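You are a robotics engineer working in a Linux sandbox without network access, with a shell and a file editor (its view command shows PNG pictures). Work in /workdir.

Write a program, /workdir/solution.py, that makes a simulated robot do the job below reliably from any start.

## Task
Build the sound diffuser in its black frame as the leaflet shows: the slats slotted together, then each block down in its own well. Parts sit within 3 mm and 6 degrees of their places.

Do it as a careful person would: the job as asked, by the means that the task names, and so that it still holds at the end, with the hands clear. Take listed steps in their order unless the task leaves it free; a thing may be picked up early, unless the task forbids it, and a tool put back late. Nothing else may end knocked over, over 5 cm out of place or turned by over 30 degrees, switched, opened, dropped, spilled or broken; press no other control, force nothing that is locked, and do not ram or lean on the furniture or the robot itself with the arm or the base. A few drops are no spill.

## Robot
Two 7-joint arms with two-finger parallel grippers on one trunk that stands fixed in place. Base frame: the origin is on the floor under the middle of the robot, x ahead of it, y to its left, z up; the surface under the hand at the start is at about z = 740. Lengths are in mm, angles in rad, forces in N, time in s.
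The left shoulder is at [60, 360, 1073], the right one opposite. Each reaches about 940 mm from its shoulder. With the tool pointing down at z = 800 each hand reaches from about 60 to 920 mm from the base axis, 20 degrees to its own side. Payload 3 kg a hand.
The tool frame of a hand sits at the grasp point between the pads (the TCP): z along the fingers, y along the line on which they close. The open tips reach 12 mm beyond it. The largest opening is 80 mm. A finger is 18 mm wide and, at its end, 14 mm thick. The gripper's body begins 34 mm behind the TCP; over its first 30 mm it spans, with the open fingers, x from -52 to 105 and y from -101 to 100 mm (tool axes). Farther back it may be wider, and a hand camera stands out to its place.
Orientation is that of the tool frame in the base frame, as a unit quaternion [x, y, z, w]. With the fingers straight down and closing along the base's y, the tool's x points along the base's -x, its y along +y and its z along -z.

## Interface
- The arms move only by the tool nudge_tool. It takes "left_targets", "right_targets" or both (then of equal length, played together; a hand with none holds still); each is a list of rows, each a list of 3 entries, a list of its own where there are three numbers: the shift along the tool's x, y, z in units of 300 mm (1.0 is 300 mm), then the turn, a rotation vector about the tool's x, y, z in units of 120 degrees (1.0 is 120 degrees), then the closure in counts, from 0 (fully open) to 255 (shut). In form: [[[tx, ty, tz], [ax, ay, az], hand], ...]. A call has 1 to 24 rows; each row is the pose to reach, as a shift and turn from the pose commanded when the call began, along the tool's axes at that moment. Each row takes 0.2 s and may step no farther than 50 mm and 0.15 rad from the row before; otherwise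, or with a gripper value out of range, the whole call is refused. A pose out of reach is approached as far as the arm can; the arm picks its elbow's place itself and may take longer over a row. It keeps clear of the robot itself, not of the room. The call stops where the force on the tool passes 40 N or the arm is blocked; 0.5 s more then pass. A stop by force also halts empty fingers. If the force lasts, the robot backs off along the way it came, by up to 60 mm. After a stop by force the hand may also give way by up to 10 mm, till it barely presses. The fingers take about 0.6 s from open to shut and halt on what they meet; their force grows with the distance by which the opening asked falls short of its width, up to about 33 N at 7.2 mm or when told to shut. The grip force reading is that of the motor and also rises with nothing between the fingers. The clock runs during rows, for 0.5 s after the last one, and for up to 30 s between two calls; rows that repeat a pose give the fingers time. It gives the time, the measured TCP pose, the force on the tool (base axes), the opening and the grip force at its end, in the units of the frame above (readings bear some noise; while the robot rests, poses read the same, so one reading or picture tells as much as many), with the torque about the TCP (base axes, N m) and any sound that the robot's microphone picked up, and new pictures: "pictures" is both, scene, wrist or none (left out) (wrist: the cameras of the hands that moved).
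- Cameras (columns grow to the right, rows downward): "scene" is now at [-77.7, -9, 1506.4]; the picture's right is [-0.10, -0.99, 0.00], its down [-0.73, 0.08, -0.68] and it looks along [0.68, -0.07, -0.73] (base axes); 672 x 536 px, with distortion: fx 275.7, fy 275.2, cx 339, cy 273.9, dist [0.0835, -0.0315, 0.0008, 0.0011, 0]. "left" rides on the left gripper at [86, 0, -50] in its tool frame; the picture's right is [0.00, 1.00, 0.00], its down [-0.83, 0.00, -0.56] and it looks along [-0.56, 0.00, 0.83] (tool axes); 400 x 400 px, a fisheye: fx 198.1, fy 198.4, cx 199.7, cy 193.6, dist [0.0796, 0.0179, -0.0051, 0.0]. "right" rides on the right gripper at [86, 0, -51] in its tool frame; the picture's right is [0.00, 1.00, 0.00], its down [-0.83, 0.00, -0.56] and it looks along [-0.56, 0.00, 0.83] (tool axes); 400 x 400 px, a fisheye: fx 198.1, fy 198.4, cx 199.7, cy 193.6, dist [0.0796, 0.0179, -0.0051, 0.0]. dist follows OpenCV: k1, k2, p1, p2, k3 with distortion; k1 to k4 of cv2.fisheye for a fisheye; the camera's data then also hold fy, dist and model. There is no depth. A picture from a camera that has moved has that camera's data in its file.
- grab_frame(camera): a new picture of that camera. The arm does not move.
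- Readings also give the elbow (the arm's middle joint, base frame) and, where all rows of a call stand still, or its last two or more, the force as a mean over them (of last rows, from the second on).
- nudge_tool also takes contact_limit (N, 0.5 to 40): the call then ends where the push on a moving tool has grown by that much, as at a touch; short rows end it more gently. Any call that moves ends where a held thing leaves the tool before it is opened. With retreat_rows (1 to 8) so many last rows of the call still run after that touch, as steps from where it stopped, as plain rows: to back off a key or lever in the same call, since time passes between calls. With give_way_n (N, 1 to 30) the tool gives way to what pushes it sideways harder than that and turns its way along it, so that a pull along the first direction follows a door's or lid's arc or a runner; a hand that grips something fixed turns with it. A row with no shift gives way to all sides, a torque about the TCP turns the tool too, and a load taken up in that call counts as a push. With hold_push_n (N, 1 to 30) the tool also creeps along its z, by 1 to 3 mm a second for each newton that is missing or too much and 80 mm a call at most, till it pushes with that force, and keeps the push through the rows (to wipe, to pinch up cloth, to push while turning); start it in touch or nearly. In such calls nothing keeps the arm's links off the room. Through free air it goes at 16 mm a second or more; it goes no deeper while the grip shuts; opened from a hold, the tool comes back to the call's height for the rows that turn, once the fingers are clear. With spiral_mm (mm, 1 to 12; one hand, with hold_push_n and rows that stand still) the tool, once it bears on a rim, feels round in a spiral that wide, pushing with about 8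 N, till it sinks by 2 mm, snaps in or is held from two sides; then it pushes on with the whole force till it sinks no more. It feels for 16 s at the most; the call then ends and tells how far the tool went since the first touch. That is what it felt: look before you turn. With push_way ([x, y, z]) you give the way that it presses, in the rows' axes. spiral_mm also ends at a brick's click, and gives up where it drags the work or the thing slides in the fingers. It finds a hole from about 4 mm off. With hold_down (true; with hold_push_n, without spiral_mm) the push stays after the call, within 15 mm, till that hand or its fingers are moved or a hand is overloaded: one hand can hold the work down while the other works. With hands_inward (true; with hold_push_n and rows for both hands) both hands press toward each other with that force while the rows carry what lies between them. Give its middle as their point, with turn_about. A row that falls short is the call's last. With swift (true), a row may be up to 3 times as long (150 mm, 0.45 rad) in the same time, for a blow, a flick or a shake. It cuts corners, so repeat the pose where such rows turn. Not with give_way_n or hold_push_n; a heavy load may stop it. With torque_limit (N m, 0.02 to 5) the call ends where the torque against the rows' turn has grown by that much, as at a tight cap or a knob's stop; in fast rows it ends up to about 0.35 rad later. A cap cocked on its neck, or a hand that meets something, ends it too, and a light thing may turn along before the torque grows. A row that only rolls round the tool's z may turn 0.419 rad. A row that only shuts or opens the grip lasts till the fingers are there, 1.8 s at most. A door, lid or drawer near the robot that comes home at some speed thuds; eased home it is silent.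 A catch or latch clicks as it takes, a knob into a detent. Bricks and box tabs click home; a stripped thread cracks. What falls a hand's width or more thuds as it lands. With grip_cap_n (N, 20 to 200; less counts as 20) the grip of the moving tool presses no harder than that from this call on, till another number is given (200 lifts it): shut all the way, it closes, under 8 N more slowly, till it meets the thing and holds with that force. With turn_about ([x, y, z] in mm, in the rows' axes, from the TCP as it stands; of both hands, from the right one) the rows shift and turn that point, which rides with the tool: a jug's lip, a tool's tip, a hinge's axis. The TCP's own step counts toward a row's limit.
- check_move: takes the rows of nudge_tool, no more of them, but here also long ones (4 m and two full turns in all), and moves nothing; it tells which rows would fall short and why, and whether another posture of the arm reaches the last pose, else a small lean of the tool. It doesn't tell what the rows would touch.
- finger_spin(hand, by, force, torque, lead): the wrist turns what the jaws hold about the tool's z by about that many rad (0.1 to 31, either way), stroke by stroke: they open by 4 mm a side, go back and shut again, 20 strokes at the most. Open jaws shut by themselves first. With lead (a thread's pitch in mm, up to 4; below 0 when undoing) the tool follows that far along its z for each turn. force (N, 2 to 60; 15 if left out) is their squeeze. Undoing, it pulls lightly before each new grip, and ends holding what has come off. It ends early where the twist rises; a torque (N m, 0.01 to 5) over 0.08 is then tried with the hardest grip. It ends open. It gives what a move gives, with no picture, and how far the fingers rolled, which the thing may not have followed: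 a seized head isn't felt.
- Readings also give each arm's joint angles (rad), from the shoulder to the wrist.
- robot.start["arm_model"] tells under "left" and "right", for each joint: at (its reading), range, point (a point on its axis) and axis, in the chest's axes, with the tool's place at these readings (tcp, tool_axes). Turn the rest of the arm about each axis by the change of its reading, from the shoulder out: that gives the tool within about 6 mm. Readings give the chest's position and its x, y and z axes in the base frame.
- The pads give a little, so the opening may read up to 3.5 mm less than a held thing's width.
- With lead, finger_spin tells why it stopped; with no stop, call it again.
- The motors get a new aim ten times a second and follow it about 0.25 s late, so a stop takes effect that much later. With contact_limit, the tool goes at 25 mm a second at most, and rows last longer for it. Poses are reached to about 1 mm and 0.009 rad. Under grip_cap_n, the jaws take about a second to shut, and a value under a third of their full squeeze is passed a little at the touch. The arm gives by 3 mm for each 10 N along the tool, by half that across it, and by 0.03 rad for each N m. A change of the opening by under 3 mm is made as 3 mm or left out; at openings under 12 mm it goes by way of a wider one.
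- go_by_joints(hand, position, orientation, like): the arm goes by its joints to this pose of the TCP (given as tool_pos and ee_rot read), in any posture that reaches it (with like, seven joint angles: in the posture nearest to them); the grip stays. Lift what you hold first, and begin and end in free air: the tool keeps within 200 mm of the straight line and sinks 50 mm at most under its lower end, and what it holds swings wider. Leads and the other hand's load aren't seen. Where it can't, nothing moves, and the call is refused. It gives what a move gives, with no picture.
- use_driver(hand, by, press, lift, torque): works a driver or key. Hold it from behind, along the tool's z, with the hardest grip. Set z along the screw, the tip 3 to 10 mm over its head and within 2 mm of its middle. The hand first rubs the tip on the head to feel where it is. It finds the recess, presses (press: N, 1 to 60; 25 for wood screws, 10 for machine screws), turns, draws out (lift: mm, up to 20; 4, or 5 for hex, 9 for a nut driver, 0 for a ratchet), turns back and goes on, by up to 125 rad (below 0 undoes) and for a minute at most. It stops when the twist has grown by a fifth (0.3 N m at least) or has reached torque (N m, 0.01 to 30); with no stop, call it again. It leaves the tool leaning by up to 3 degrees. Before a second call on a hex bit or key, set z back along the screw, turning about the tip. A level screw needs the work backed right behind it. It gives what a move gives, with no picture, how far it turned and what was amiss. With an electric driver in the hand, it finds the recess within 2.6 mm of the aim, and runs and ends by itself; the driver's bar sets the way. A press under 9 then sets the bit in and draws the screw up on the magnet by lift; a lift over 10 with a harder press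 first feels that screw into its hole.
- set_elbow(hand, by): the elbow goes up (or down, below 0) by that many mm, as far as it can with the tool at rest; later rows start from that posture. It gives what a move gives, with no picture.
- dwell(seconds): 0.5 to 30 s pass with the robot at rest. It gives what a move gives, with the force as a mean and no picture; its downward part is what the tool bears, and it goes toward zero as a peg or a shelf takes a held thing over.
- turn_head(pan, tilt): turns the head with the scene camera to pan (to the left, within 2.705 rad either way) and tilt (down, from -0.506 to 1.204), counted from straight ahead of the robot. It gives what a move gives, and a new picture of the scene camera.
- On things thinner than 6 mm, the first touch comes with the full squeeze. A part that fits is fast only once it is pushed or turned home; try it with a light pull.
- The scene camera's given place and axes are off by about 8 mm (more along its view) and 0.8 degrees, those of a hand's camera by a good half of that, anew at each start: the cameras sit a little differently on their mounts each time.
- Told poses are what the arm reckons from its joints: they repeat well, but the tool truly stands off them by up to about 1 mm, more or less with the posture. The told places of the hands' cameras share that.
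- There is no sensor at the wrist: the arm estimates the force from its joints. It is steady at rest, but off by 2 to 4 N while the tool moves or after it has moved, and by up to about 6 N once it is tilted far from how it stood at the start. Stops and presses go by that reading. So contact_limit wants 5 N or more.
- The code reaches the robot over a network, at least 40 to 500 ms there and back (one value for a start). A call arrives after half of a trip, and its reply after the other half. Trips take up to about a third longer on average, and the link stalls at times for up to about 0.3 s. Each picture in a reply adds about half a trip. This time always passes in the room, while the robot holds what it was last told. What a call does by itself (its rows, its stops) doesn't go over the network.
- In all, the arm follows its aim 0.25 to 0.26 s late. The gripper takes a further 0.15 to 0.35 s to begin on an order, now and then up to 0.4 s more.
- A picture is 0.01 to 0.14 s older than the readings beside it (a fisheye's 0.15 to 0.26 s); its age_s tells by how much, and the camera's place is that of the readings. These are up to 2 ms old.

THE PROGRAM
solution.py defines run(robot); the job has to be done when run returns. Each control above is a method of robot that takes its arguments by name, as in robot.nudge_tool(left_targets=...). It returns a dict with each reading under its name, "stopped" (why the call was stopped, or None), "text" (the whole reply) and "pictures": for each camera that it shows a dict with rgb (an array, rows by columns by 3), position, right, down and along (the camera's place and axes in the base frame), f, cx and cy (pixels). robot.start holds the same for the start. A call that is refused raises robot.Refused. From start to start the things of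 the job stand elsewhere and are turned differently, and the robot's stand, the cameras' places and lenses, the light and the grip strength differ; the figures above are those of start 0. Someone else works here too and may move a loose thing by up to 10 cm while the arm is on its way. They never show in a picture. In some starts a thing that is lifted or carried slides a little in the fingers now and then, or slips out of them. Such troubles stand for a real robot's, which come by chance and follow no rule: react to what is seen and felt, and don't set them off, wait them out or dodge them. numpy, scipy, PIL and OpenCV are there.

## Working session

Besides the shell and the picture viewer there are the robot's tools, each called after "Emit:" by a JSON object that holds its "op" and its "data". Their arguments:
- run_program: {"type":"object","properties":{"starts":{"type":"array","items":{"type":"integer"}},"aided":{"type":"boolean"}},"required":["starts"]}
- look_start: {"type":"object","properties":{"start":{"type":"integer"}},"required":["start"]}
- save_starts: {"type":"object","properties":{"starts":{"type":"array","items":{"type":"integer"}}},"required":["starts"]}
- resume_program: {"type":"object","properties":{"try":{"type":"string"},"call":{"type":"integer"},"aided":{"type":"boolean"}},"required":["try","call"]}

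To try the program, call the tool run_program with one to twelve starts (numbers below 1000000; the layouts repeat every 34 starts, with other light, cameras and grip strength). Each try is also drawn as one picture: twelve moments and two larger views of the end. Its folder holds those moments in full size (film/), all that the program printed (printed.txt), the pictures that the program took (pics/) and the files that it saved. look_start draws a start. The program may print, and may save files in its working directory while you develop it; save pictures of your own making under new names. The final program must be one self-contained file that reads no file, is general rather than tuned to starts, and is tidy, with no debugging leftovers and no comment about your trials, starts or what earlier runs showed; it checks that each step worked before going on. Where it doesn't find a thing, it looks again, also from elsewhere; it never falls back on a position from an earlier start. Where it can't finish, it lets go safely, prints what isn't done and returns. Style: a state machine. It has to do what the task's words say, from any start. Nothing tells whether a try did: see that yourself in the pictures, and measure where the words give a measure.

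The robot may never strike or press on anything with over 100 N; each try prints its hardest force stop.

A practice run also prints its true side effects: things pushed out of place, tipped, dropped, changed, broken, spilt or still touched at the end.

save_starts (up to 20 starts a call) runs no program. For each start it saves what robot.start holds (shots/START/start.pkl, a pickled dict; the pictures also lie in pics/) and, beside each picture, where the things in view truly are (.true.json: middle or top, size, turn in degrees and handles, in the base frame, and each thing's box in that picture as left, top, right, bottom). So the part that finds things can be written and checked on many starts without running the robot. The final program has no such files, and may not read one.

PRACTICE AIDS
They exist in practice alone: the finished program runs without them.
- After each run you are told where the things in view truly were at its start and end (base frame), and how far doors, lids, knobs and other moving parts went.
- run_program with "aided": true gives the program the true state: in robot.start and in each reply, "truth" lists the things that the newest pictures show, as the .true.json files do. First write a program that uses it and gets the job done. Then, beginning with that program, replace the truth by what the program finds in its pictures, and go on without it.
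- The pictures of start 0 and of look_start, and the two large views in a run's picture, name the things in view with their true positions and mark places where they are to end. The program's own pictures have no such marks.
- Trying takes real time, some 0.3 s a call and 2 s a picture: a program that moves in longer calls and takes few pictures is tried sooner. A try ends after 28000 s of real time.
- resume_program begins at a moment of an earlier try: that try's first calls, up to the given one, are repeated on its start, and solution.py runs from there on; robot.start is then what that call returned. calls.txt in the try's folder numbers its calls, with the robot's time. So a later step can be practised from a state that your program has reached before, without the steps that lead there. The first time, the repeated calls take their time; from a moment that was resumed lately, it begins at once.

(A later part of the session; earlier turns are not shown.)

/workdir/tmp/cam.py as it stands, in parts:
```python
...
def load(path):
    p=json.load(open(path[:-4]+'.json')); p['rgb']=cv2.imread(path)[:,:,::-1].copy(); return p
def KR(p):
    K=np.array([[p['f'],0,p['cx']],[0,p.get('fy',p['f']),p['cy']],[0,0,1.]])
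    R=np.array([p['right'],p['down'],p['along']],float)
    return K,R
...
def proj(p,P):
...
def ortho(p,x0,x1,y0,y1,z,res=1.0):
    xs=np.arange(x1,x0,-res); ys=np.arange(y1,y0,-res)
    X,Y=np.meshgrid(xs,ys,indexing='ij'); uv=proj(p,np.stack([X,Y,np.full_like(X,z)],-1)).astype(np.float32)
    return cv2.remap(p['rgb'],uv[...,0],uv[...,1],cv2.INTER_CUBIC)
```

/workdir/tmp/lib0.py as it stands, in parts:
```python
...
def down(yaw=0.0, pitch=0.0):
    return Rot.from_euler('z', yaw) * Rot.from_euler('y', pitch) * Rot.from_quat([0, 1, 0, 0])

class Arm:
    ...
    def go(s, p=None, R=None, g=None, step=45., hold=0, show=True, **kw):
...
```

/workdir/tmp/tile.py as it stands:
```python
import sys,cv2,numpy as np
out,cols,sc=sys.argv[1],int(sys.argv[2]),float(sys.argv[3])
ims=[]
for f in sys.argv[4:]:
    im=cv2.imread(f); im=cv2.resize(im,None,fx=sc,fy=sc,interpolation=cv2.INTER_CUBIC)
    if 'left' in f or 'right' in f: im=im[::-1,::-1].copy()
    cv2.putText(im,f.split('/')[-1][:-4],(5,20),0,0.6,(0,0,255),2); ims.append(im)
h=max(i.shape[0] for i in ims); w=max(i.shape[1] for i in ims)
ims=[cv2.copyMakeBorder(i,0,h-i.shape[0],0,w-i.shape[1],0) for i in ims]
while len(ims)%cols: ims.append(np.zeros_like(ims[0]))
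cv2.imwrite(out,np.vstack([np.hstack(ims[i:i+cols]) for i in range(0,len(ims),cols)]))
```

```bash
cd /workdir; grep -v '^\(right_\|chest\|head\)' runs/005_start0/printed.txt | head -52 | cut -c1-520; python3 tmp/tile.py tmp/t.png 2 2 runs/005_start0/pics/0{0[1-9],[1-9]?}*right.png 2>&1 | tail -1; ls runs/005_start0/pics/*.png
```

```text
check [700, 100, 850] {'stopped': None, 'text': 'every row is in reach', 'every row is in reach': ''}
check [895, 85, 840] {'stopped': None, 'text': 'left hand would fall short: row 1 (row 1: the arm is stretched; short by 90.0 mm and 0.0 rad; no clear posture reaches the last pose from here)', 'left hand would fall short': 'row 1 (row 1: the arm is stretched; short by 90.0 mm and 0.0 rad; no clear posture reaches the last pose from here)'}
check [895, 85, 840] {'stopped': None, 'text': 'every row is in reach', 'every row is in reach': ''}
check [700, -200, 790] {'stopped': None, 'text': 'left hand would fall short: row 1 (row 1: the arm is stretched; short by 69.0 mm and 0.244 rad; no clear posture reaches the last pose from here)', 'left hand would fall short': 'row 1 (row 1: the arm is stretched; short by 69.0 mm and 0.244 rad; no clear posture reaches the last pose from here)'}
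left t 4.1 cmd [480.  30. 900.] err [-0.2  0.3  0.1] rot [ 0.   -0.16 -0.  ] F [0.6, 0.5, 1.2] T [0.08, 0.04, -0.08] w 80.0 0.1 None
right t 7.2 cmd [ 480. -300.  950.] err [ 0.1 -0.2  0.8] rot [ 0.09 -0.08 -0.02] F [-0.6, 0.3, 1.3] T [-0.01, -0.19, -0.13] w 80.0 0.1 None
right t 9.2 cmd [480. -60. 880.] err [-0.3 -0.1  0.5] rot [-0.03  0.15  0.25] F [-0.4, -0.8, -1.2] T [0.27, -0.19, -0.16] w 80.0 0.1 None
left t 11.1 cmd [480.  30. 900.] err [-0.3 -0.1  0.1] rot [ 0.   -0.16  0.16] F [1.0, 0.0, 0.0] T [0.06, 0.02, -0.08] w 61.0 0.0 None
left t 13.1 cmd [480.  30. 900.] err [-0.3 -0.1  0.1] rot [ 0.   -0.16  0.16] F [0.9, 0.2, 0.0] T [0.04, 0.02, -0.08] w 49.0 0.1 None
left t 14.9 cmd [480.  30. 900.] err [-0.4 -0.1  0.1] rot [ 0.   -0.16  0.16] F [0.8, 0.2, -0.1] T [0.03, 0.0, -0.08] w 38.0 0.1 None
left t 17.3 cmd [480.  30. 900.] err [-0.3 -0.1  0.1] rot [ 0.   -0.16  0.16] F [0.9, 0.1, 0.1] T [0.05, 0.01, -0.08] w 24.0 0.0 None
left t 19.2 cmd [480.  30. 900.] err [-0.3 -0.1  0.1] rot [ 0.   -0.16  0.16] F [0.9, 0.2, 0.1] T [0.03, 0.0, -0.07] w 14.0 0.1 None
left t 21.0 cmd [480.  30. 900.] err [-0.4 -0.1  0.1] rot [ 0.   -0.16  0.16] F [1.0, 0.1, 0.0] T [0.04, 0.01, -0.08] w 8.0 0.0 None
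left t 22.8 cmd [480.  30. 900.] err [-0.3 -0.1  0.1] rot [ 0.   -0.16  0.16] F [1.0, 0.1, -0.1] T [0.05, 0.0, -0.06] w 0.0 25.4 None
left t 26.3 cmd [480.  60. 900.] err [0.1 0.  0.3] rot [-0.11 -0.11  0.34] F [-1.1, 0.1, 0.5] T [0.04, -0.13, -0.02] w 38.0 0.1 None
right t 28.7 cmd [ 480. -300.  950.] err [-0.4 -0.7  0.5] rot [ 0.43  0.14 -0.22] F [0.0, 2.3, 0.9] T [-0.11, -0.19, -0.15] w 80.0 0.1 None
left t 30.8 cmd [420. 100. 770.] err [-0.5 -0.3  0.6] rot [-0.11 -0.23  0.11] F [0.2, 0.6, -0.3] T [-0.07, 0.05, -0.12] w 0.0 25.6 None
left t 32.7 cmd [420. 100. 735.] err [-0.1  0.5 17.2] rot [ 0.   -0.11  0.11] F [-0.1, 0.0, 0.7] T [-0.09, 0.0, -0.1] w 0.0 25.9 stopped in row 1 (left hand): the force on the tool changed by as much as was asked; the commanded pose now lies on the row's line, as far along as the tool got
  TEXT ["left joints allow a turn about the tool's z of: [5.061, -2.269]", "stopped in row 1 (left hand): the force on the tool changed by as much as was asked; the commanded pose now lies on the row's line, as far along as the tool got"]
[419.9, 100.5, 752.2]
left t 34.3 cmd [420. 100. 770.] err [-0.2 -0.9 -0.4] rot [-0.11  0.23  0.11] F [-0.8, 1.7, -0.6] T [-0.13, -0.03, -0.05] w 38.0 0.0 None
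left t 36.1 cmd [420. 100. 735.] err [ 0.  -0.7 17.1] rot [0.   0.23 0.11] F [0.1, 0.1, 0.7] T [0.08, -0.06, 0.12] w 38.0 0.0 stopped in row 1 (left hand): the force on the tool changed by as much as was asked; the commanded pose now lies on the row's line, as far along as the tool got
  TEXT ["left joints allow a turn about the tool's z of: [5.061, -2.269]", "stopped in row 1 (left hand): the force on the tool changed by as much as was asked; the commanded pose now lies on the row's line, as far along as the tool got"]
[420.0, 99.3, 752.1]
left t 38.2 cmd [420. 100. 770.] err [-0.1  0.2  0.1] rot [-0.11 -0.23  0.11] F [-0.7, 0.5, -0.2] T [0.03, -0.07, 0.07] w 79.5 0.0 None
left t 40.1 cmd [420. 100. 735.] err [-0.3 -0.2 17.4] rot [-0.11 -0.11  0.11] F [1.0, 0.2, 1.1] T [0.04, -0.01, 0.08] w 79.5 0.0 stopped in row 1 (left hand): the force on the tool changed by as much as was asked; the commanded pose now lies on the row's line, as far along as the tool got
  TEXT ["left joints allow a turn about the tool's z of: [5.061, -2.269]", "stopped in row 1 (left hand): the force on the tool changed by as much as was asked; the commanded pose now lies on the row's line, as far along as the tool got"]
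time_s: 40.1
left_tool_pos: [419.7, 99.8, 752.4]
left_ee_rot: [-0.001, 1.0, -0.001, 0.001]
left_contact_force: [1.0, 0.2, 1.1]
left_torque: [0.04, -0.01, 0.08]
left_gripper_width: 79.5
left_gripper_force: 0.0
left_joint angles: [0.527, 0.443, 0.065, 2.529, -0.169, 0.171, 0.756]
left_elbow: [239.1, 250.0, 1322.9]
left joints allow a turn about the tool's z of: [5.061, -2.269]
stopped in row 1 (left hand): the force on the tool changed by as much as was asked; the commanded pose now lies on the row's line, as far along as the tool got
left t 43.4 cmd [600.  -0. 830.] err [-0.5 -0.7 -0.2] rot [-0.08  0.08 -0.16] F [-0.6, 1.3, -0.7] T [0.02, -0.09, 0.05] w 79.5 0.1 None
left t 44.3 cmd [600.3  -0.  830. ] err [-0.9 -0.7 -0.1] rot [-0.24  0.08 -0.16] F [0.4, -0.3, 0.1] T [0.14, -0.01, -0.03] w 79.5 0.1 None
left t 45.3 cmd [600.6  -0.  830. ] err [ 0.  -0.8 -0.7] rot [-0.24  0.08 -0.08] F [1.6, 0.1, -0.2] T [0.08, 0.08, -0.02] w 79.5 0.0 None
left t 46.3 cmd [600.3  -0.  830. ] err [ 0.1 -1.  -0.6] rot [-0.24  0.08 -0.16] F [1.3, -0.1, -0.1] T [0.12, 0.06, -0.01] w 79.5 0.1 None
left t 47.2 cmd [600.  -0. 830.] err [-0.5 -0.9 -0.2] rot [-0.16 -0.   -0.16] F [1.4, 0.9, 0.5] T [0.03, 0.07, -0.08] w 79.5 0.0 None
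left t 48.2 cmd [6.0e+02 3.0e-01 8.3e+02] err [-0.5 -1.2 -0.3] rot [-0.24  0.08 -0.16] F [1.4, 1.0, 0.4] T [0.01, 0.06, -0.08] w 79.5 0.1 None
left t 49.1 cmd [6.0e+02 6.0e-01 8.3e+02] err [-0.5 -0.2 -0.3] rot [-0.16 -0.   -0.16] F [2.0, 0.5, 0.2] T [0.07, 0.12, -0.08] w 79.5 0.1 None
left t 50.1 cmd [600.  -0. 830.] err [-0.5 -0.8 -0.4] rot [-0.24  0.08 -0.16] F [0.8, -0.3, 0.5] T [0.13, 0.04, -0.06] w 79.5 0.0 None
left t 51.1 cmd [600.  -0. 820.] err [-0.5 -1.1  0.2] rot [-0.16 -0.   -0.16] F [0.2, 1.7, -0.3] T [-0.14, -0.07, 0.02] w 79.5 0.1 None
left t 52.0 cmd [600.  -0. 810.] err [-0.3 -0.3 -0.4] rot [-0.16 -0.   -0.16] F [0.2, 1.1, -0.3] T [-0.02, -0.01, 0.01] w 79.5 0.2 None
left t 53.0 cmd [600.  -0. 830.] err [-0.6 -0.4 -0.6] rot [-0.16 -0.   -0.16] F [0.8, 1.1, 0.2] T [-0.01, 0.04, -0.02] w 79.5 0.0 None
left t 54.0 cmd [602.  -0. 830.] err [-0.7 -1.  -0.8] rot [-0.24  0.08 -0.16] F [0.1, 0.9, 0.1] T [-0.05, -0.09, 0.02] w 79.5 0.0 None
left t 55.0 cmd [600.  -0. 830.] err [-0.3 -0.4 -0.9] rot [-0.24  0.08 -0.16] F [-0.5, 0.5, 1.1] T [0.0, -0.14, -0.02] w 79.5 0.1 None
left t 55.9 cmd [600.  -0. 830.] err [-0.1 -0.5 -0.8] rot [-0.16 -0.   -0.16] F [-0.2, 0.6, 1.0] T [-0.02, -0.1, -0.02] w 79.5 0.1 None
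runs/005_start0/pics/000_left.png
runs/005_start0/pics/000_right.png
runs/005_start0/pics/000_scene.png
runs/005_start0/pics/008_right.png
runs/005_start0/pics/013_right.png
runs/005_start0/pics/019_right.png
runs/005_start0/pics/022_right.png
```

View /workdir/tmp/t.png

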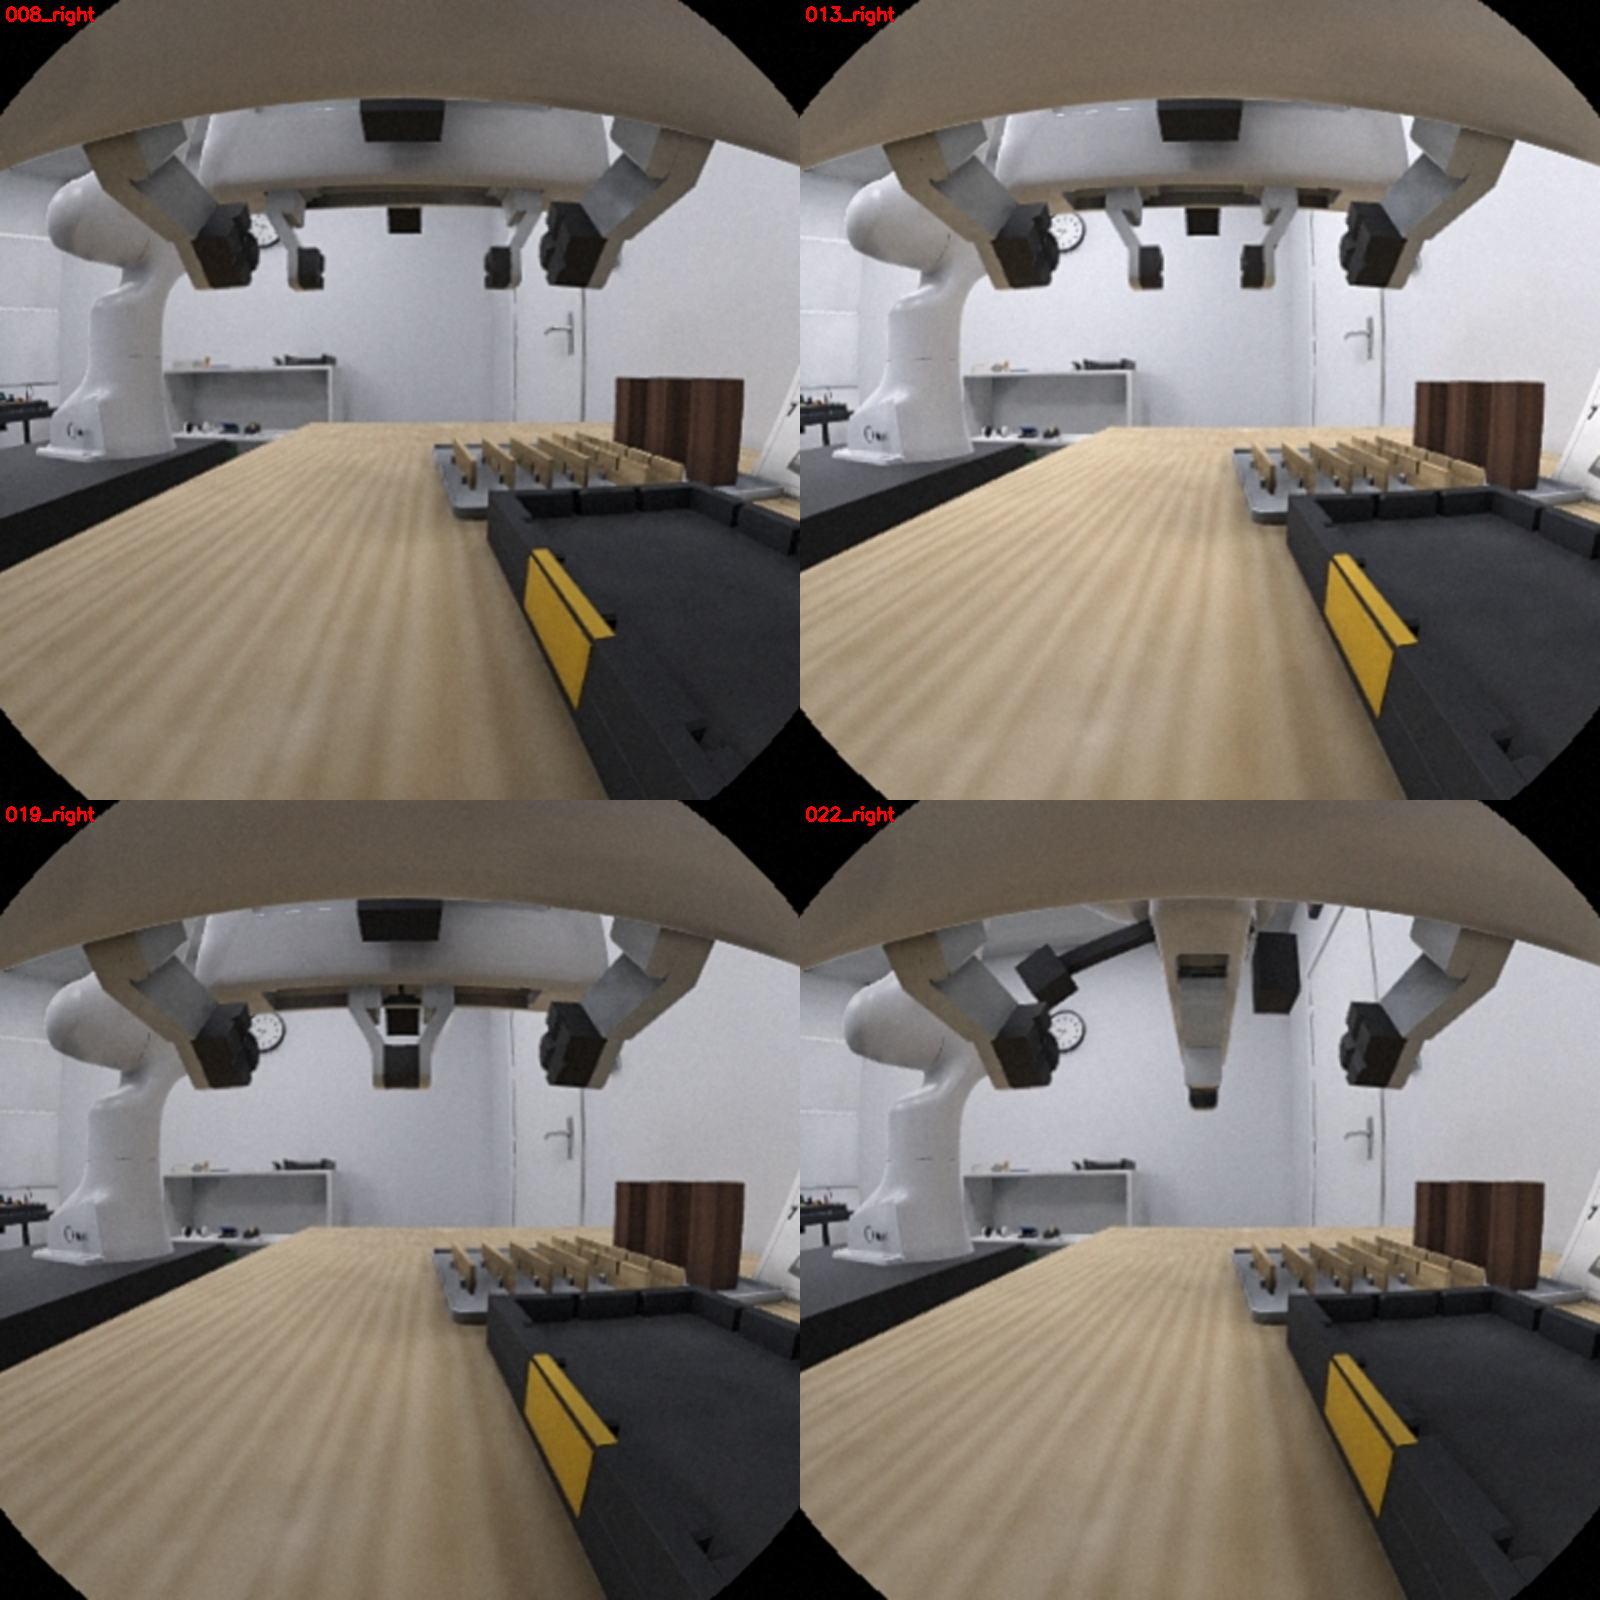

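```bash
cd /workdir; cat > tmp/fitdims.py <<'E'
import sys; sys.path.insert(0,'tmp')
from cam import *
from scipy.spatial.transform import Rotation as Rot
from scipy.optimize import least_squares
from scipy.ndimage import map_coordinates
np.set_printoptions(suppress=True,precision=2,linewidth=200)
pics=[load(f'runs/004_start0/pics/{n:03d}_left.png') for n in (0,2,3,4,5,6,8,15)]
def cam(p,m):
    K,R=KR(p); R2=Rot.from_rotvec(m[3:6]/1000).as_matrix().T@R
    q=dict(p); q['position']=np.array(p['position'])+R.T@m[:3]; q['right'],q['down'],q['along']=R2; return q
# v: mount6, x,y,yaw,ztop, ox,oy, ix,iy, pitch, nw, nx, ny, bias
v0=np.array([0,0,0,0,0,0,620,-40,0,776,78,123,65,110,45,8,71.5,116.5,0.])
def model(v):
    x,y,yaw,zt,ox,oy,ix,iy,pt,nw,nx,ny=v[6:18]
    P=[];T=[];N=[];kind=[]
    def seg(a,b,n,k,m):
        for t in np.linspace(0,1,m+2)[1:-1]:
            P.append(np.array(a)*(1-t)+np.array(b)*t); d=np.array(b,float)-a; T.append(d/np.linalg.norm(d)); N.append(n); kind.append(k)
    for s in (1,-1):
        seg([s*ox,-oy,0],[s*ox,-35,0],[s,0,0],0,12); seg([s*ox,35,0],[s*ox,oy,0],[s,0,0],0,12)
        seg([-ox,s*oy,0],[ox,s*oy,0],[0,s,0],0,20)
        for j in range(5): seg([s*ix,(j-2)*pt-16,0],[s*ix,(j-2)*pt+16,0],[-s,0,0],1,4)
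        for j in range(3): seg([(j-1)*pt-16,s*iy,0],[(j-1)*pt+16,s*iy,0],[0,-s,0],1,4)
        for j in range(4):
            c=(j-1.5)*pt
            for e in (1,-1): seg([s*ix,c+e*nw/2,0],[s*nx,c+e*nw/2,0],[0,-e,0],2,1)
            seg([s*nx,c-2,0],[s*nx,c+2,0],[-s,0,0],2,1)
        for j in range(2):
            c=(j-.5)*pt
            for e in (1,-1): seg([c+e*nw/2,s*iy,0],[c+e*nw/2,s*ny,0],[-e,0,0],2,1)
            seg([c-2,s*ny,0],[c+2,s*ny,0],[0,-s,0],2,1)
    R=Rot.from_euler('z',yaw/1000).as_matrix()
    return np.array(P)@R.T+[x,y,zt],np.array(T)@R.T,np.array(N,float)@R.T,np.array(kind)
v=v0.copy()
for it,rng in enumerate((8,5,3,2,2,2)):
    obs=[]
    P,T,N,kind=model(v)
    for p in pics:
        q=cam(p,v[:6]); uv=proj(q,P); t=proj(q,P+T*.1)-uv; t/=np.linalg.norm(t,axis=1,keepdims=True); n=np.c_[-t[:,1],t[:,0]]
        n*=np.sign(((proj(q,P+N*.1)-uv)*n).sum(1))[:,None]
        g=p['rgb'].astype(float).mean(2)
        s=np.arange(-rng-1,rng+1.01,.25)
        prof=sum(map_coordinates(g,(uv[:,None]+n[:,None]*s[None,:,None]+t[:,None]*k)[...,::-1].transpose(2,0,1),order=3) for k in (-1,0,1))/3
        d=(prof[:,4:]-prof[:,:-4]); sd=s[2:-2]; d=d*np.where(kind==0,1,-1)[:,None]
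        i=d[:,1:-1].argmax(1)+1; r=np.arange(len(i)); a,b,c=d[r,i-1],d[r,i],d[r,i+1]
        off=sd[i]+.25*np.clip((a-c)/(2*(a-2*b+c)-1e-9),-1,1)
        facing=((q['position']-P)*N).sum(1)
        ok=(np.hypot(*(uv-200).T)<225)&(uv.min(1)>8)&(uv.max(1)<392)&(uv[:,1]<255)&np.where(kind==0,(facing<0)&(b>20),(b>4)&(it>1))
        obs.append((p,ok,(uv+n*off[:,None])[ok],n[ok]))
    def res(v,split=False):
        P=model(v)[0]
        r=[((proj(cam(p,v[:6]),P[ok])-m)*n).sum(1)+v[18]*(kind[ok]==0) for p,ok,m,n in obs]
        if split: return r
        return np.r_[np.concatenate(r),(v-v0)/np.r_[5,5,5,8,8,8,50,50,50,20,[5]*8,.3]*.3]
    sol=least_squares(res,v,loss='cauchy',f_scale=max(.3,rng/5)); v=sol.x
    print(v)
print([ (len(r),round(np.median(abs(r)),2)) for r in res(v,True)])
print(np.sqrt(np.diag(np.linalg.inv(sol.jac.T@sol.jac)))*.3)
np.save('tmp/v.npy',v)
p=cam(load('runs/004_start0/pics/018_left.png'),v[:6])
def vert(p,x,y0,y1,z0,z1,res):
    Z,Y=np.meshgrid(np.arange(z1,z0,-res),np.arange(y1,y0,-res),indexing='ij'); uv=proj(p,np.stack([np.full_like(Y,x),Y,Z],-1)).astype(np.float32)
    return cv2.remap(p['rgb'],uv[...,0],uv[...,1],cv2.INTER_CUBIC)
a=vert(p,537.5,175,335,734,782,.1)
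p=cam(load('runs/004_start0/pics/019_left.png'),v[:6])
b=vert(p,681.5,175,335,734,782,.1)
c=ortho(p,560,625,175,335,772,.1)
cv2.imwrite('tmp/t.png',np.vstack([a,b,c])[:,:,::-1])
E
python3 tmp/fitdims.py
```

```text
[  7.69  -2.12  -1.22  14.89  10.88  -6.78 607.07 -35.34  16.45 774.11  80.11 127.08  65.   110.    45.     8.    71.5  116.5   -1.24]
[  8.09  -5.03  -1.29   8.78  14.17  -6.76 606.6  -34.49  14.24 772.47  79.82 127.15  65.   110.    45.     8.    71.5  116.5   -1.36]
[  8.13  -4.84  -2.13   5.38   9.26  -1.06 606.64 -34.92   7.3  772.61  78.67 126.06  65.59 112.62  45.8    6.29  71.91 118.81  -0.02]
[  9.05  -5.63  -2.33   3.78   6.3   -0.25 606.18 -34.83   5.56 772.08  78.61 126.06  65.83 113.25  45.97   6.21  72.03 119.43   0.2 ]
[  9.09  -5.61  -2.27   3.86   6.34  -0.24 606.21 -34.76   5.72 772.04  78.62 126.04  65.8  113.24  46.02   6.1   71.98 119.37   0.19]
[  9.07  -5.58  -2.23   3.95   6.45  -0.3  606.24 -34.75   5.82 772.03  78.62 126.04  65.79 113.22  46.02   6.11  71.97 119.35   0.19]
[(167, np.float64(0.21)), (164, np.float64(0.76)), (188, np.float64(0.41)), (114, np.float64(0.21)), (146, np.float64(0.62)), (104, np.float64(0.97)), (54, np.float64(1.49)), (58, np.float64(2.01))]
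[0.19 0.22 0.15 0.68 0.68 0.69 0.15 0.15 0.83 0.17 0.13 0.17 0.08 0.13 0.09 0.17 0.11 0.19 0.09]
```

View /workdir/tmp/t.png

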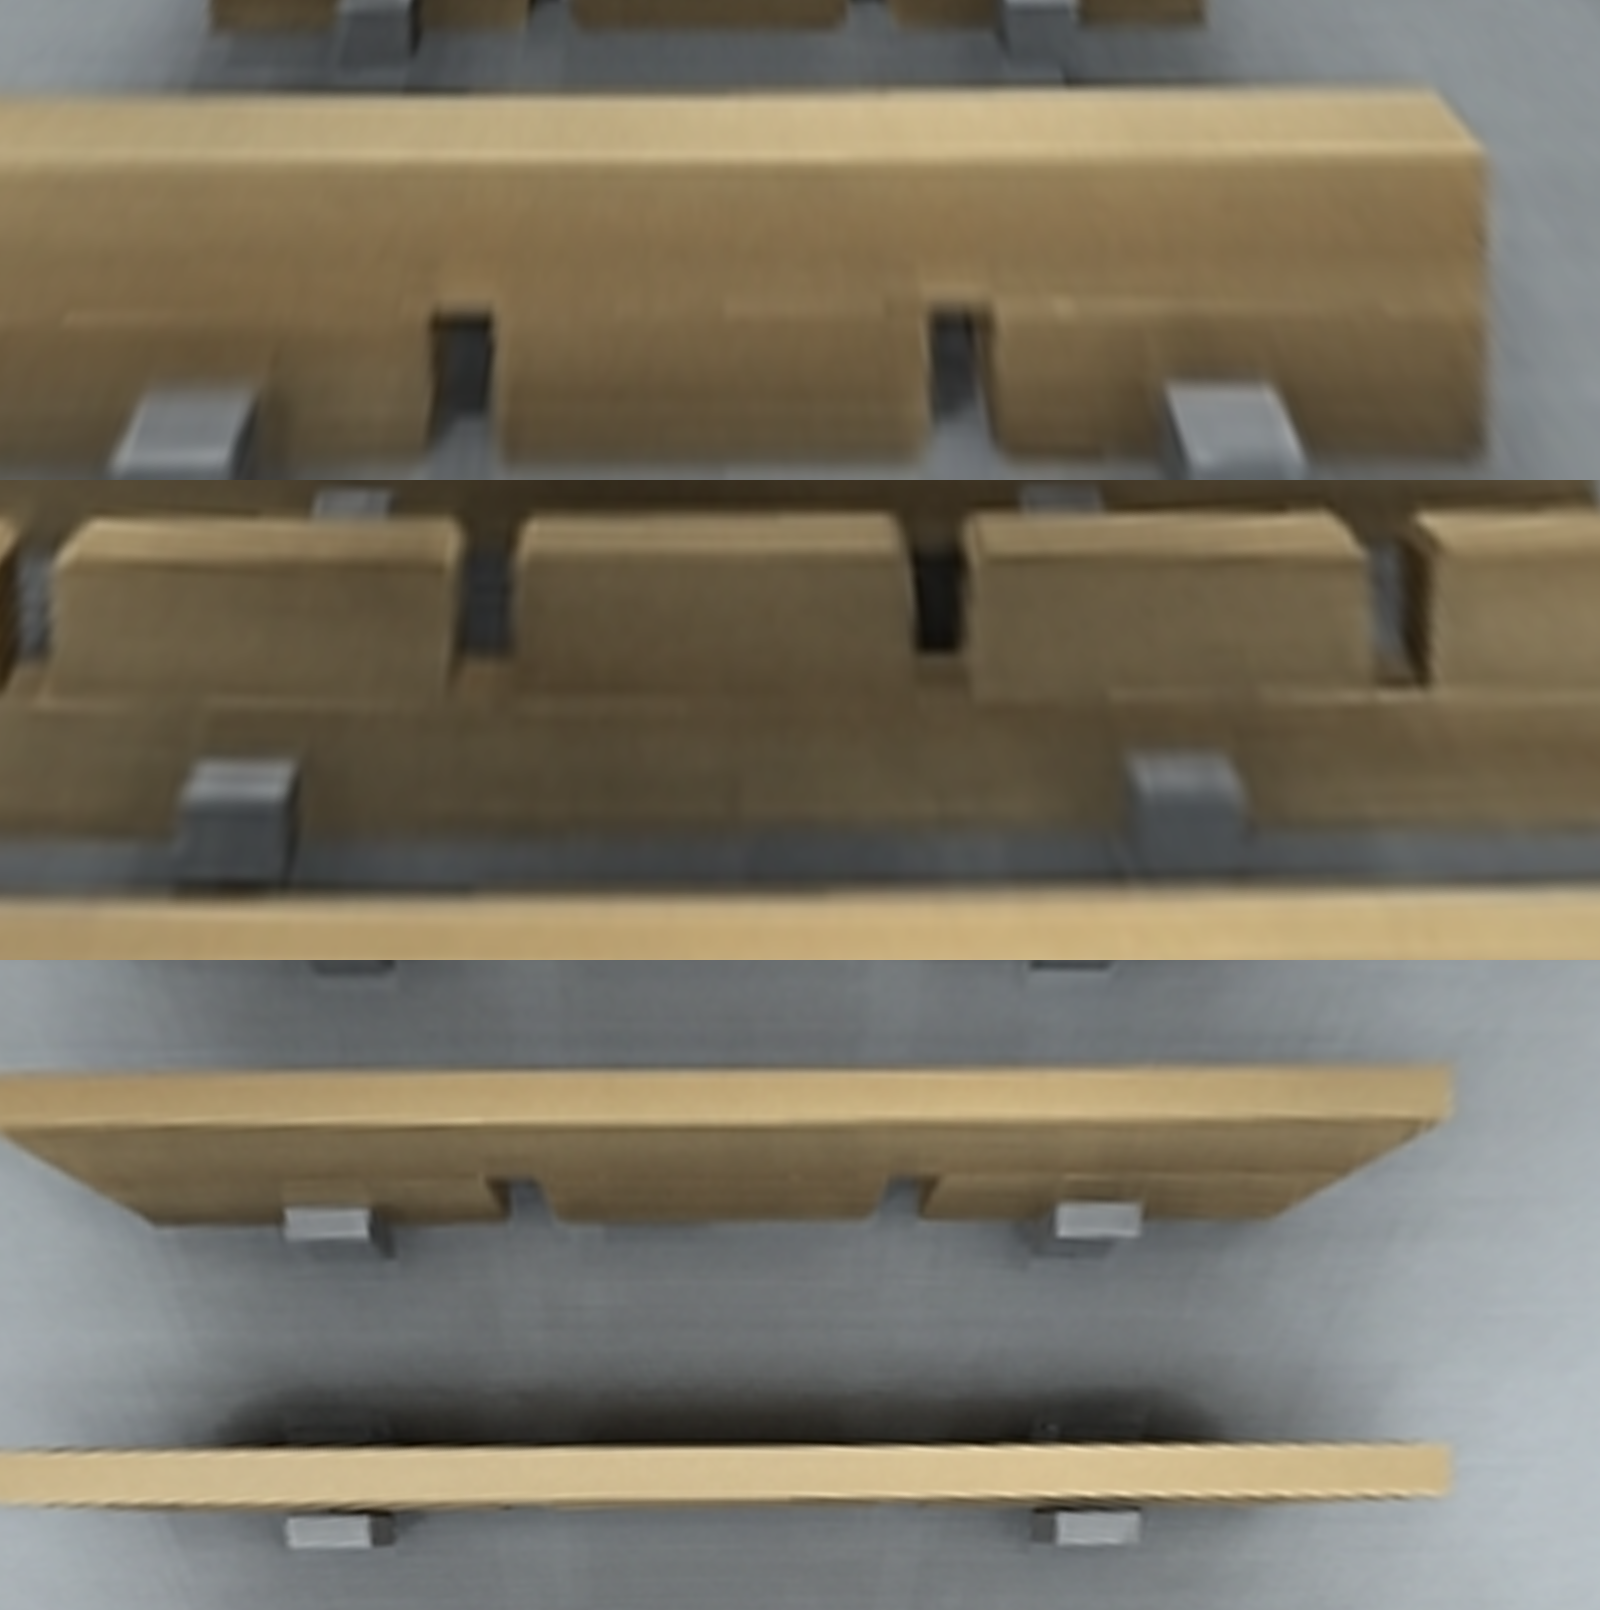

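```bash
cd /workdir; python3 - <<'E'
s=open('tmp/fitdims.py').read()
s=s.replace("(8,5,3,2,2,2)","(20,14,8,5,3,2,2,2)").replace("(it>1)","(it>3)").replace("620,-40,0,776,78,123,65,110,45,8,71.5,116.5","612,-42,0,772,78.6,126,66,113,46,8,72,119").replace("[5]*8,.3]","[5 if it>3 else .01]*8,.3 if it>3 else .01]")
s=s[:s.index("p=cam(load('runs/004_start0/pics/018")]+'''
ims=[]
P,T,N,kind=model(v)
for (p,ok,m,n),r in zip(obs,res(v,True)):
    im=cv2.resize(p['rgb'][:,:,::-1],None,fx=2,fy=2,interpolation=cv2.INTER_CUBIC); im=(255*(im/255.)**.7).astype(np.uint8)
    for u in proj(cam(p,v[:6]),P): cv2.circle(im,tuple(((u+.25)*2*16).astype(int)),16,(0,0,255),-1,cv2.LINE_AA,4)
    ims.append(im[:560][::-1,::-1])
cv2.imwrite('tmp/t.png',np.vstack([np.hstack([ims[2],ims[4]]),np.hstack([ims[5],ims[7]])]))
'''
open('tmp/fitdims.py','w').write(s)
E
python3 tmp/fitdims.py
```

```text
[  6.6    1.66   4.49  -5.57 -23.75   3.4  614.6  -34.65  -6.94 774.31  71.68 126.03  66.   113.    46.     8.    72.   119.     5.61]
[  7.16   1.59   4.83  -3.75 -25.43   6.37 614.12 -34.23 -10.03 773.99  71.92 126.01  66.   113.    46.     8.    72.   119.     5.35]
[  9.49  -1.45   6.08  -9.05 -30.79   9.48 612.79 -33.94 -12.11 771.86  72.08 126.    66.   113.    46.     8.    72.   119.     5.04]
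[  6.91  -1.25   6.31  -3.56 -15.17   9.26 612.53 -33.19  -9.78 771.84  73.01 126.    66.   113.    46.     8.    72.   119.     3.35]
[  3.9    1.58   2.04  -0.09  -5.74   8.26 612.98 -34.53  -5.89 775.08  75.17 128.33  65.64 117.22  47.12   6.51  71.68 118.1    1.96]
[  3.53   0.86  -0.64  -3.63  -2.8    9.15 612.63 -34.69  -4.6  775.29  77.34 130.93  66.09 119.18  48.16   4.99  72.07 119.33   1.11]
[  3.6    0.29  -1.91  -4.81  -1.31   8.93 612.28 -34.2   -4.58 775.03  78.56 132.75  66.36 120.22  49.61   3.82  72.56 119.84   0.66]
[  3.92   0.18  -2.27  -5.21  -2.08   8.82 612.12 -34.14  -4.15 775.24  78.64 132.84  66.46 120.21  49.93   3.35  72.76 119.99   0.69]
[(146, np.float64(0.25)), (125, np.float64(0.25)), (139, np.float64(1.03)), (113, np.float64(0.28)), (149, np.float64(0.62)), (111, np.float64(0.8)), (31, np.float64(1.66)), (76, np.float64(1.62))]
[0.18 0.18 0.21 0.5  0.7  0.6  0.11 0.12 0.77 0.19 0.15 0.22 0.07 0.14 0.14 0.2  0.12 0.24 0.1 ]
```

View /workdir/tmp/t.png

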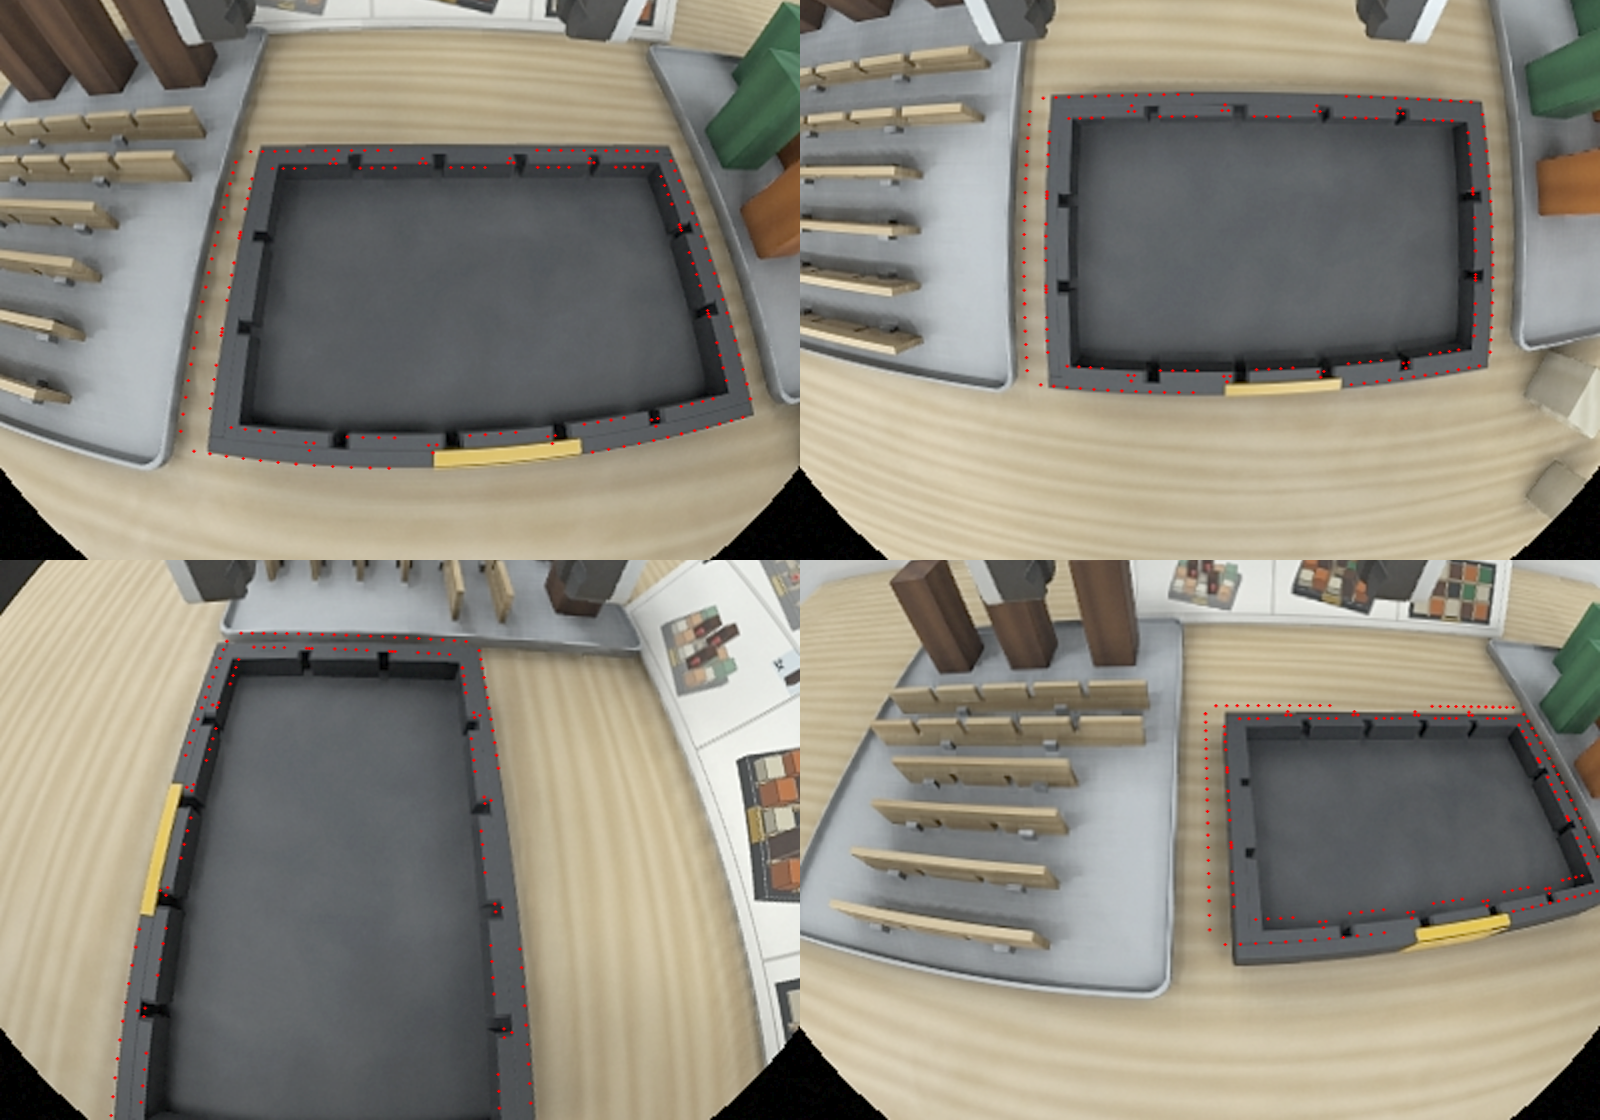

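```bash
cd /workdir; python3 - <<'E'
s=open('tmp/fitdims.py').read()
s=s.replace("612,-42,0","613,-45,0").replace("(20,14,8,5,3,2,2,2)","(8,6,4,3,3,2,2,2)").replace("g=p['rgb'].astype(float).mean(2)","g=p['rgb'].astype(float).mean(2); g=np.minimum(g,110) if it<3 else g")
s=s.replace("(b>20)","(b>10)")
s=s[:s.index("ims=[]")]+'''
def vert(p,x,y0,y1,z0,z1,res):
    Z,Y=np.meshgrid(np.arange(z1,z0,-res),np.arange(y1,y0,-res),indexing='ij'); uv=proj(p,np.stack([np.full_like(Y,x),Y,Z],-1)).astype(np.float32)
    return cv2.remap(p['rgb'],uv[...,0],uv[...,1],cv2.INTER_CUBIC)
p=cam(load('runs/004_start0/pics/018_left.png'),v[:6])
a=vert(p,537.5,175,335,740,778,.1)
p=cam(load('runs/004_start0/pics/019_left.png'),v[:6])
b=vert(p,681.5,175,335,740,778,.1)
p=cam(load('runs/004_start0/pics/004_left.png'),v[:6])
c=vert(p,v[6]+v[12],v[7]-80,v[7]+80,740,778,.1); c=(255*np.clip(c/100.,0,1)).astype(np.uint8)
cv2.imwrite('tmp/t.png',np.vstack([a,b,c])[:,:,::-1])
'''
open('tmp/fitdims.py','w').write(s)
E
python3 tmp/fitdims.py
```

```text
[ -0.89   4.31   0.46  -0.26   5.61   0.6  616.54 -44.65   4.33 775.69  78.61 125.99  66.   113.    46.     8.    72.   119.    -0.01]
[ -0.9    4.87  -0.15  -1.19   4.28   2.8  616.67 -44.87   1.93 776.71  78.61 125.99  66.   113.    46.     8.    72.   119.    -0.  ]
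[ -0.76   4.89  -0.32  -2.06   2.41   5.08 616.59 -45.04  -0.9  777.01  78.61 125.99  66.   113.    46.     8.    72.   119.     0.  ]
[ -1.33   5.79  -0.47   0.03   3.24   3.88 616.95 -45.46   0.09 777.66  78.61 126.    66.   113.    46.     8.    72.   119.     0.01]
[ -1.02   4.57  -0.65  -3.07   2.7    8.81 616.09 -44.49  -3.59 776.89  78.37 125.13  65.94 112.61  45.83   6.51  72.26 119.09   0.48]
[ -0.74   4.44  -0.74  -3.68   1.85   9.33 616.   -44.43  -4.72 776.85  78.39 125.25  65.99 112.77  45.9    6.47  72.15 119.09   0.52]
[ -0.83   4.51  -0.7   -3.64   2.01   9.4  616.06 -44.47  -4.78 776.86  78.41 125.25  65.98 112.76  45.84   6.45  72.15 119.08   0.51]
[ -0.81   4.5   -0.7   -3.67   1.94   9.42 616.06 -44.47  -4.8  776.85  78.4  125.25  65.99 112.76  45.84   6.46  72.15 119.08   0.52]
[(168, np.float64(0.18)), (164, np.float64(0.37)), (185, np.float64(0.88)), (120, np.float64(0.23)), (188, np.float64(0.31)), (90, np.float64(0.71)), (44, np.float64(1.99)), (82, np.float64(1.37))]
[0.18 0.17 0.16 0.54 0.61 0.65 0.11 0.12 0.8  0.14 0.13 0.17 0.07 0.11 0.1  0.17 0.12 0.2  0.09]
```

View /workdir/tmp/t.png

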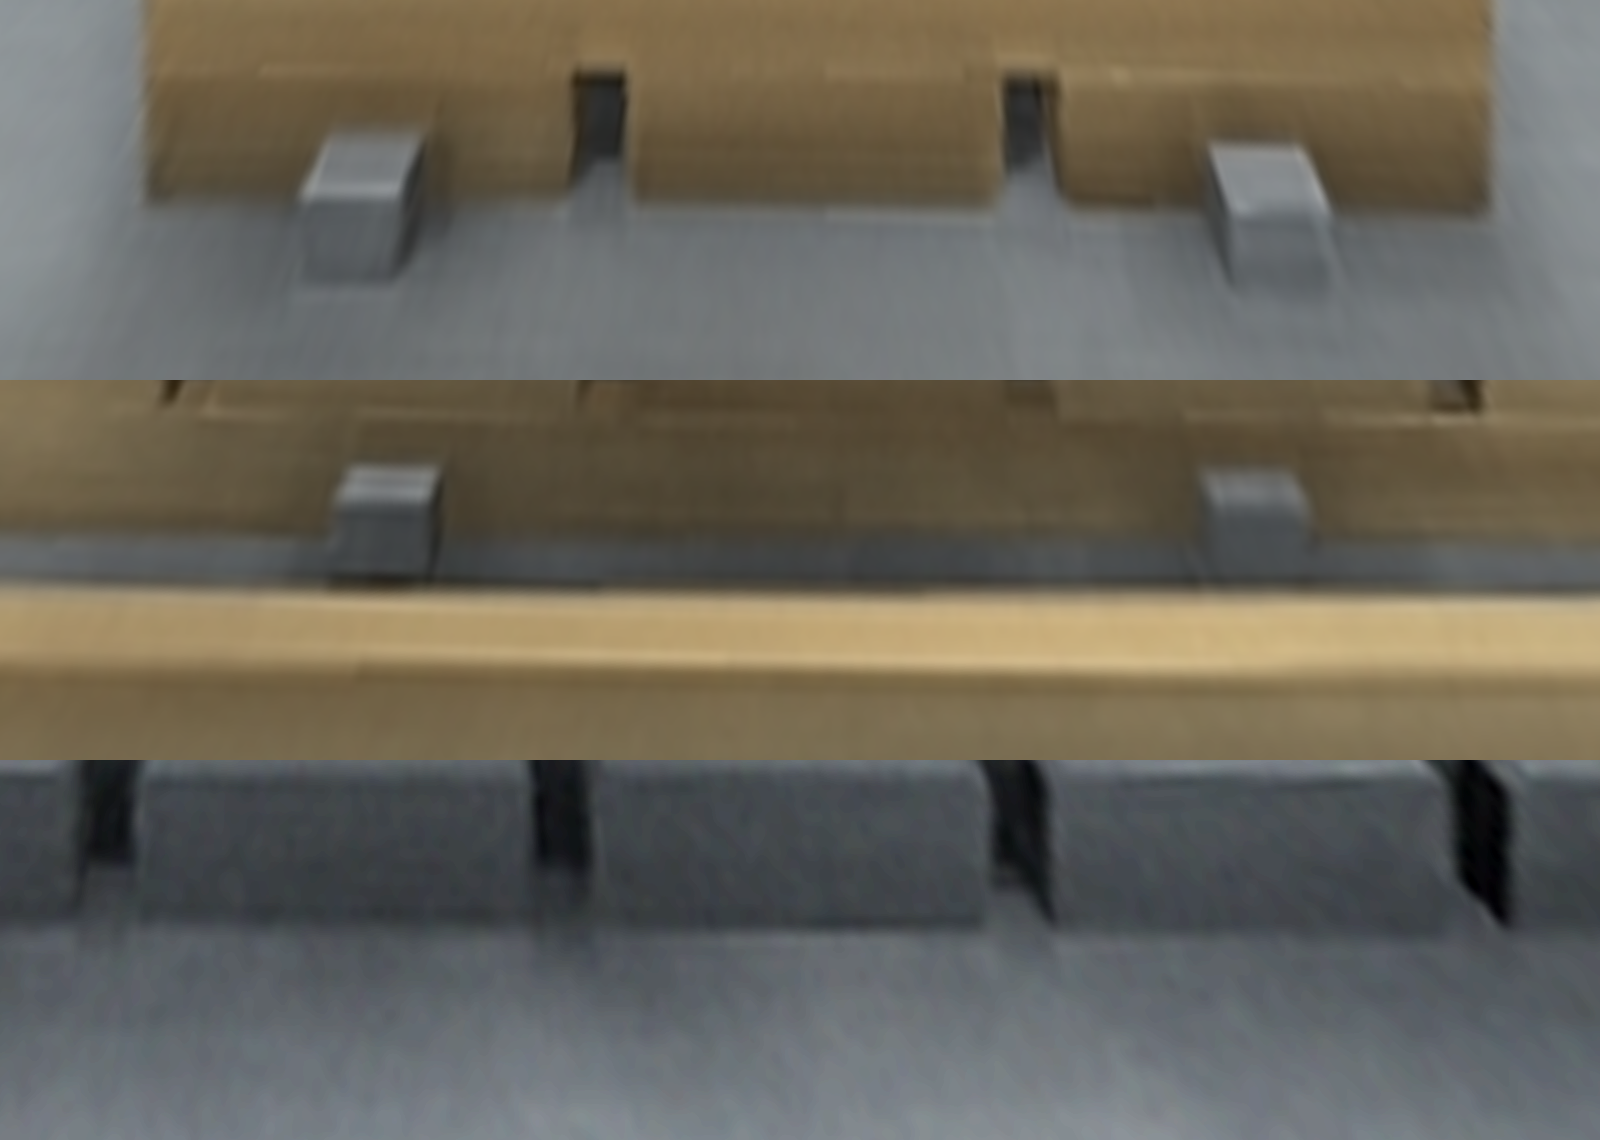

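```bash
cd /workdir; cat > tmp/e3.py <<'E'
def run(robot):
    L, Rr = Arm(robot, 'left'), Arm(robot, 'right')
    Rr.go([500, -450, 1050])
    def look(p, R):
        o = L.go(p, R, hold=3, pictures='wrist')
        print('truth', [t['name'] for t in o.get('truth', [])])
    look([650, -45, 960], down())
    robot.grab_frame(camera='left')
    look([650, -45, 880], down())
    look([650, -45, 830], down())
    look([620, -45, 880], down(0, 0.35))
    look([615, -10, 880], down(np.pi/2))
    look([615, -80, 880], down(-np.pi/2))
    look([600, -45, 880], down(0, -0.3))
    look([640, 60, 900], down())
    look([560, 255, 830], down())
    look([660, 255, 830], down())
    look([620, 255, 900], down(np.pi/2))
    look([720, 255, 920], down())
E
cat tmp/lib0.py tmp/e3.py > solution.py
```

```text
(no output)
```

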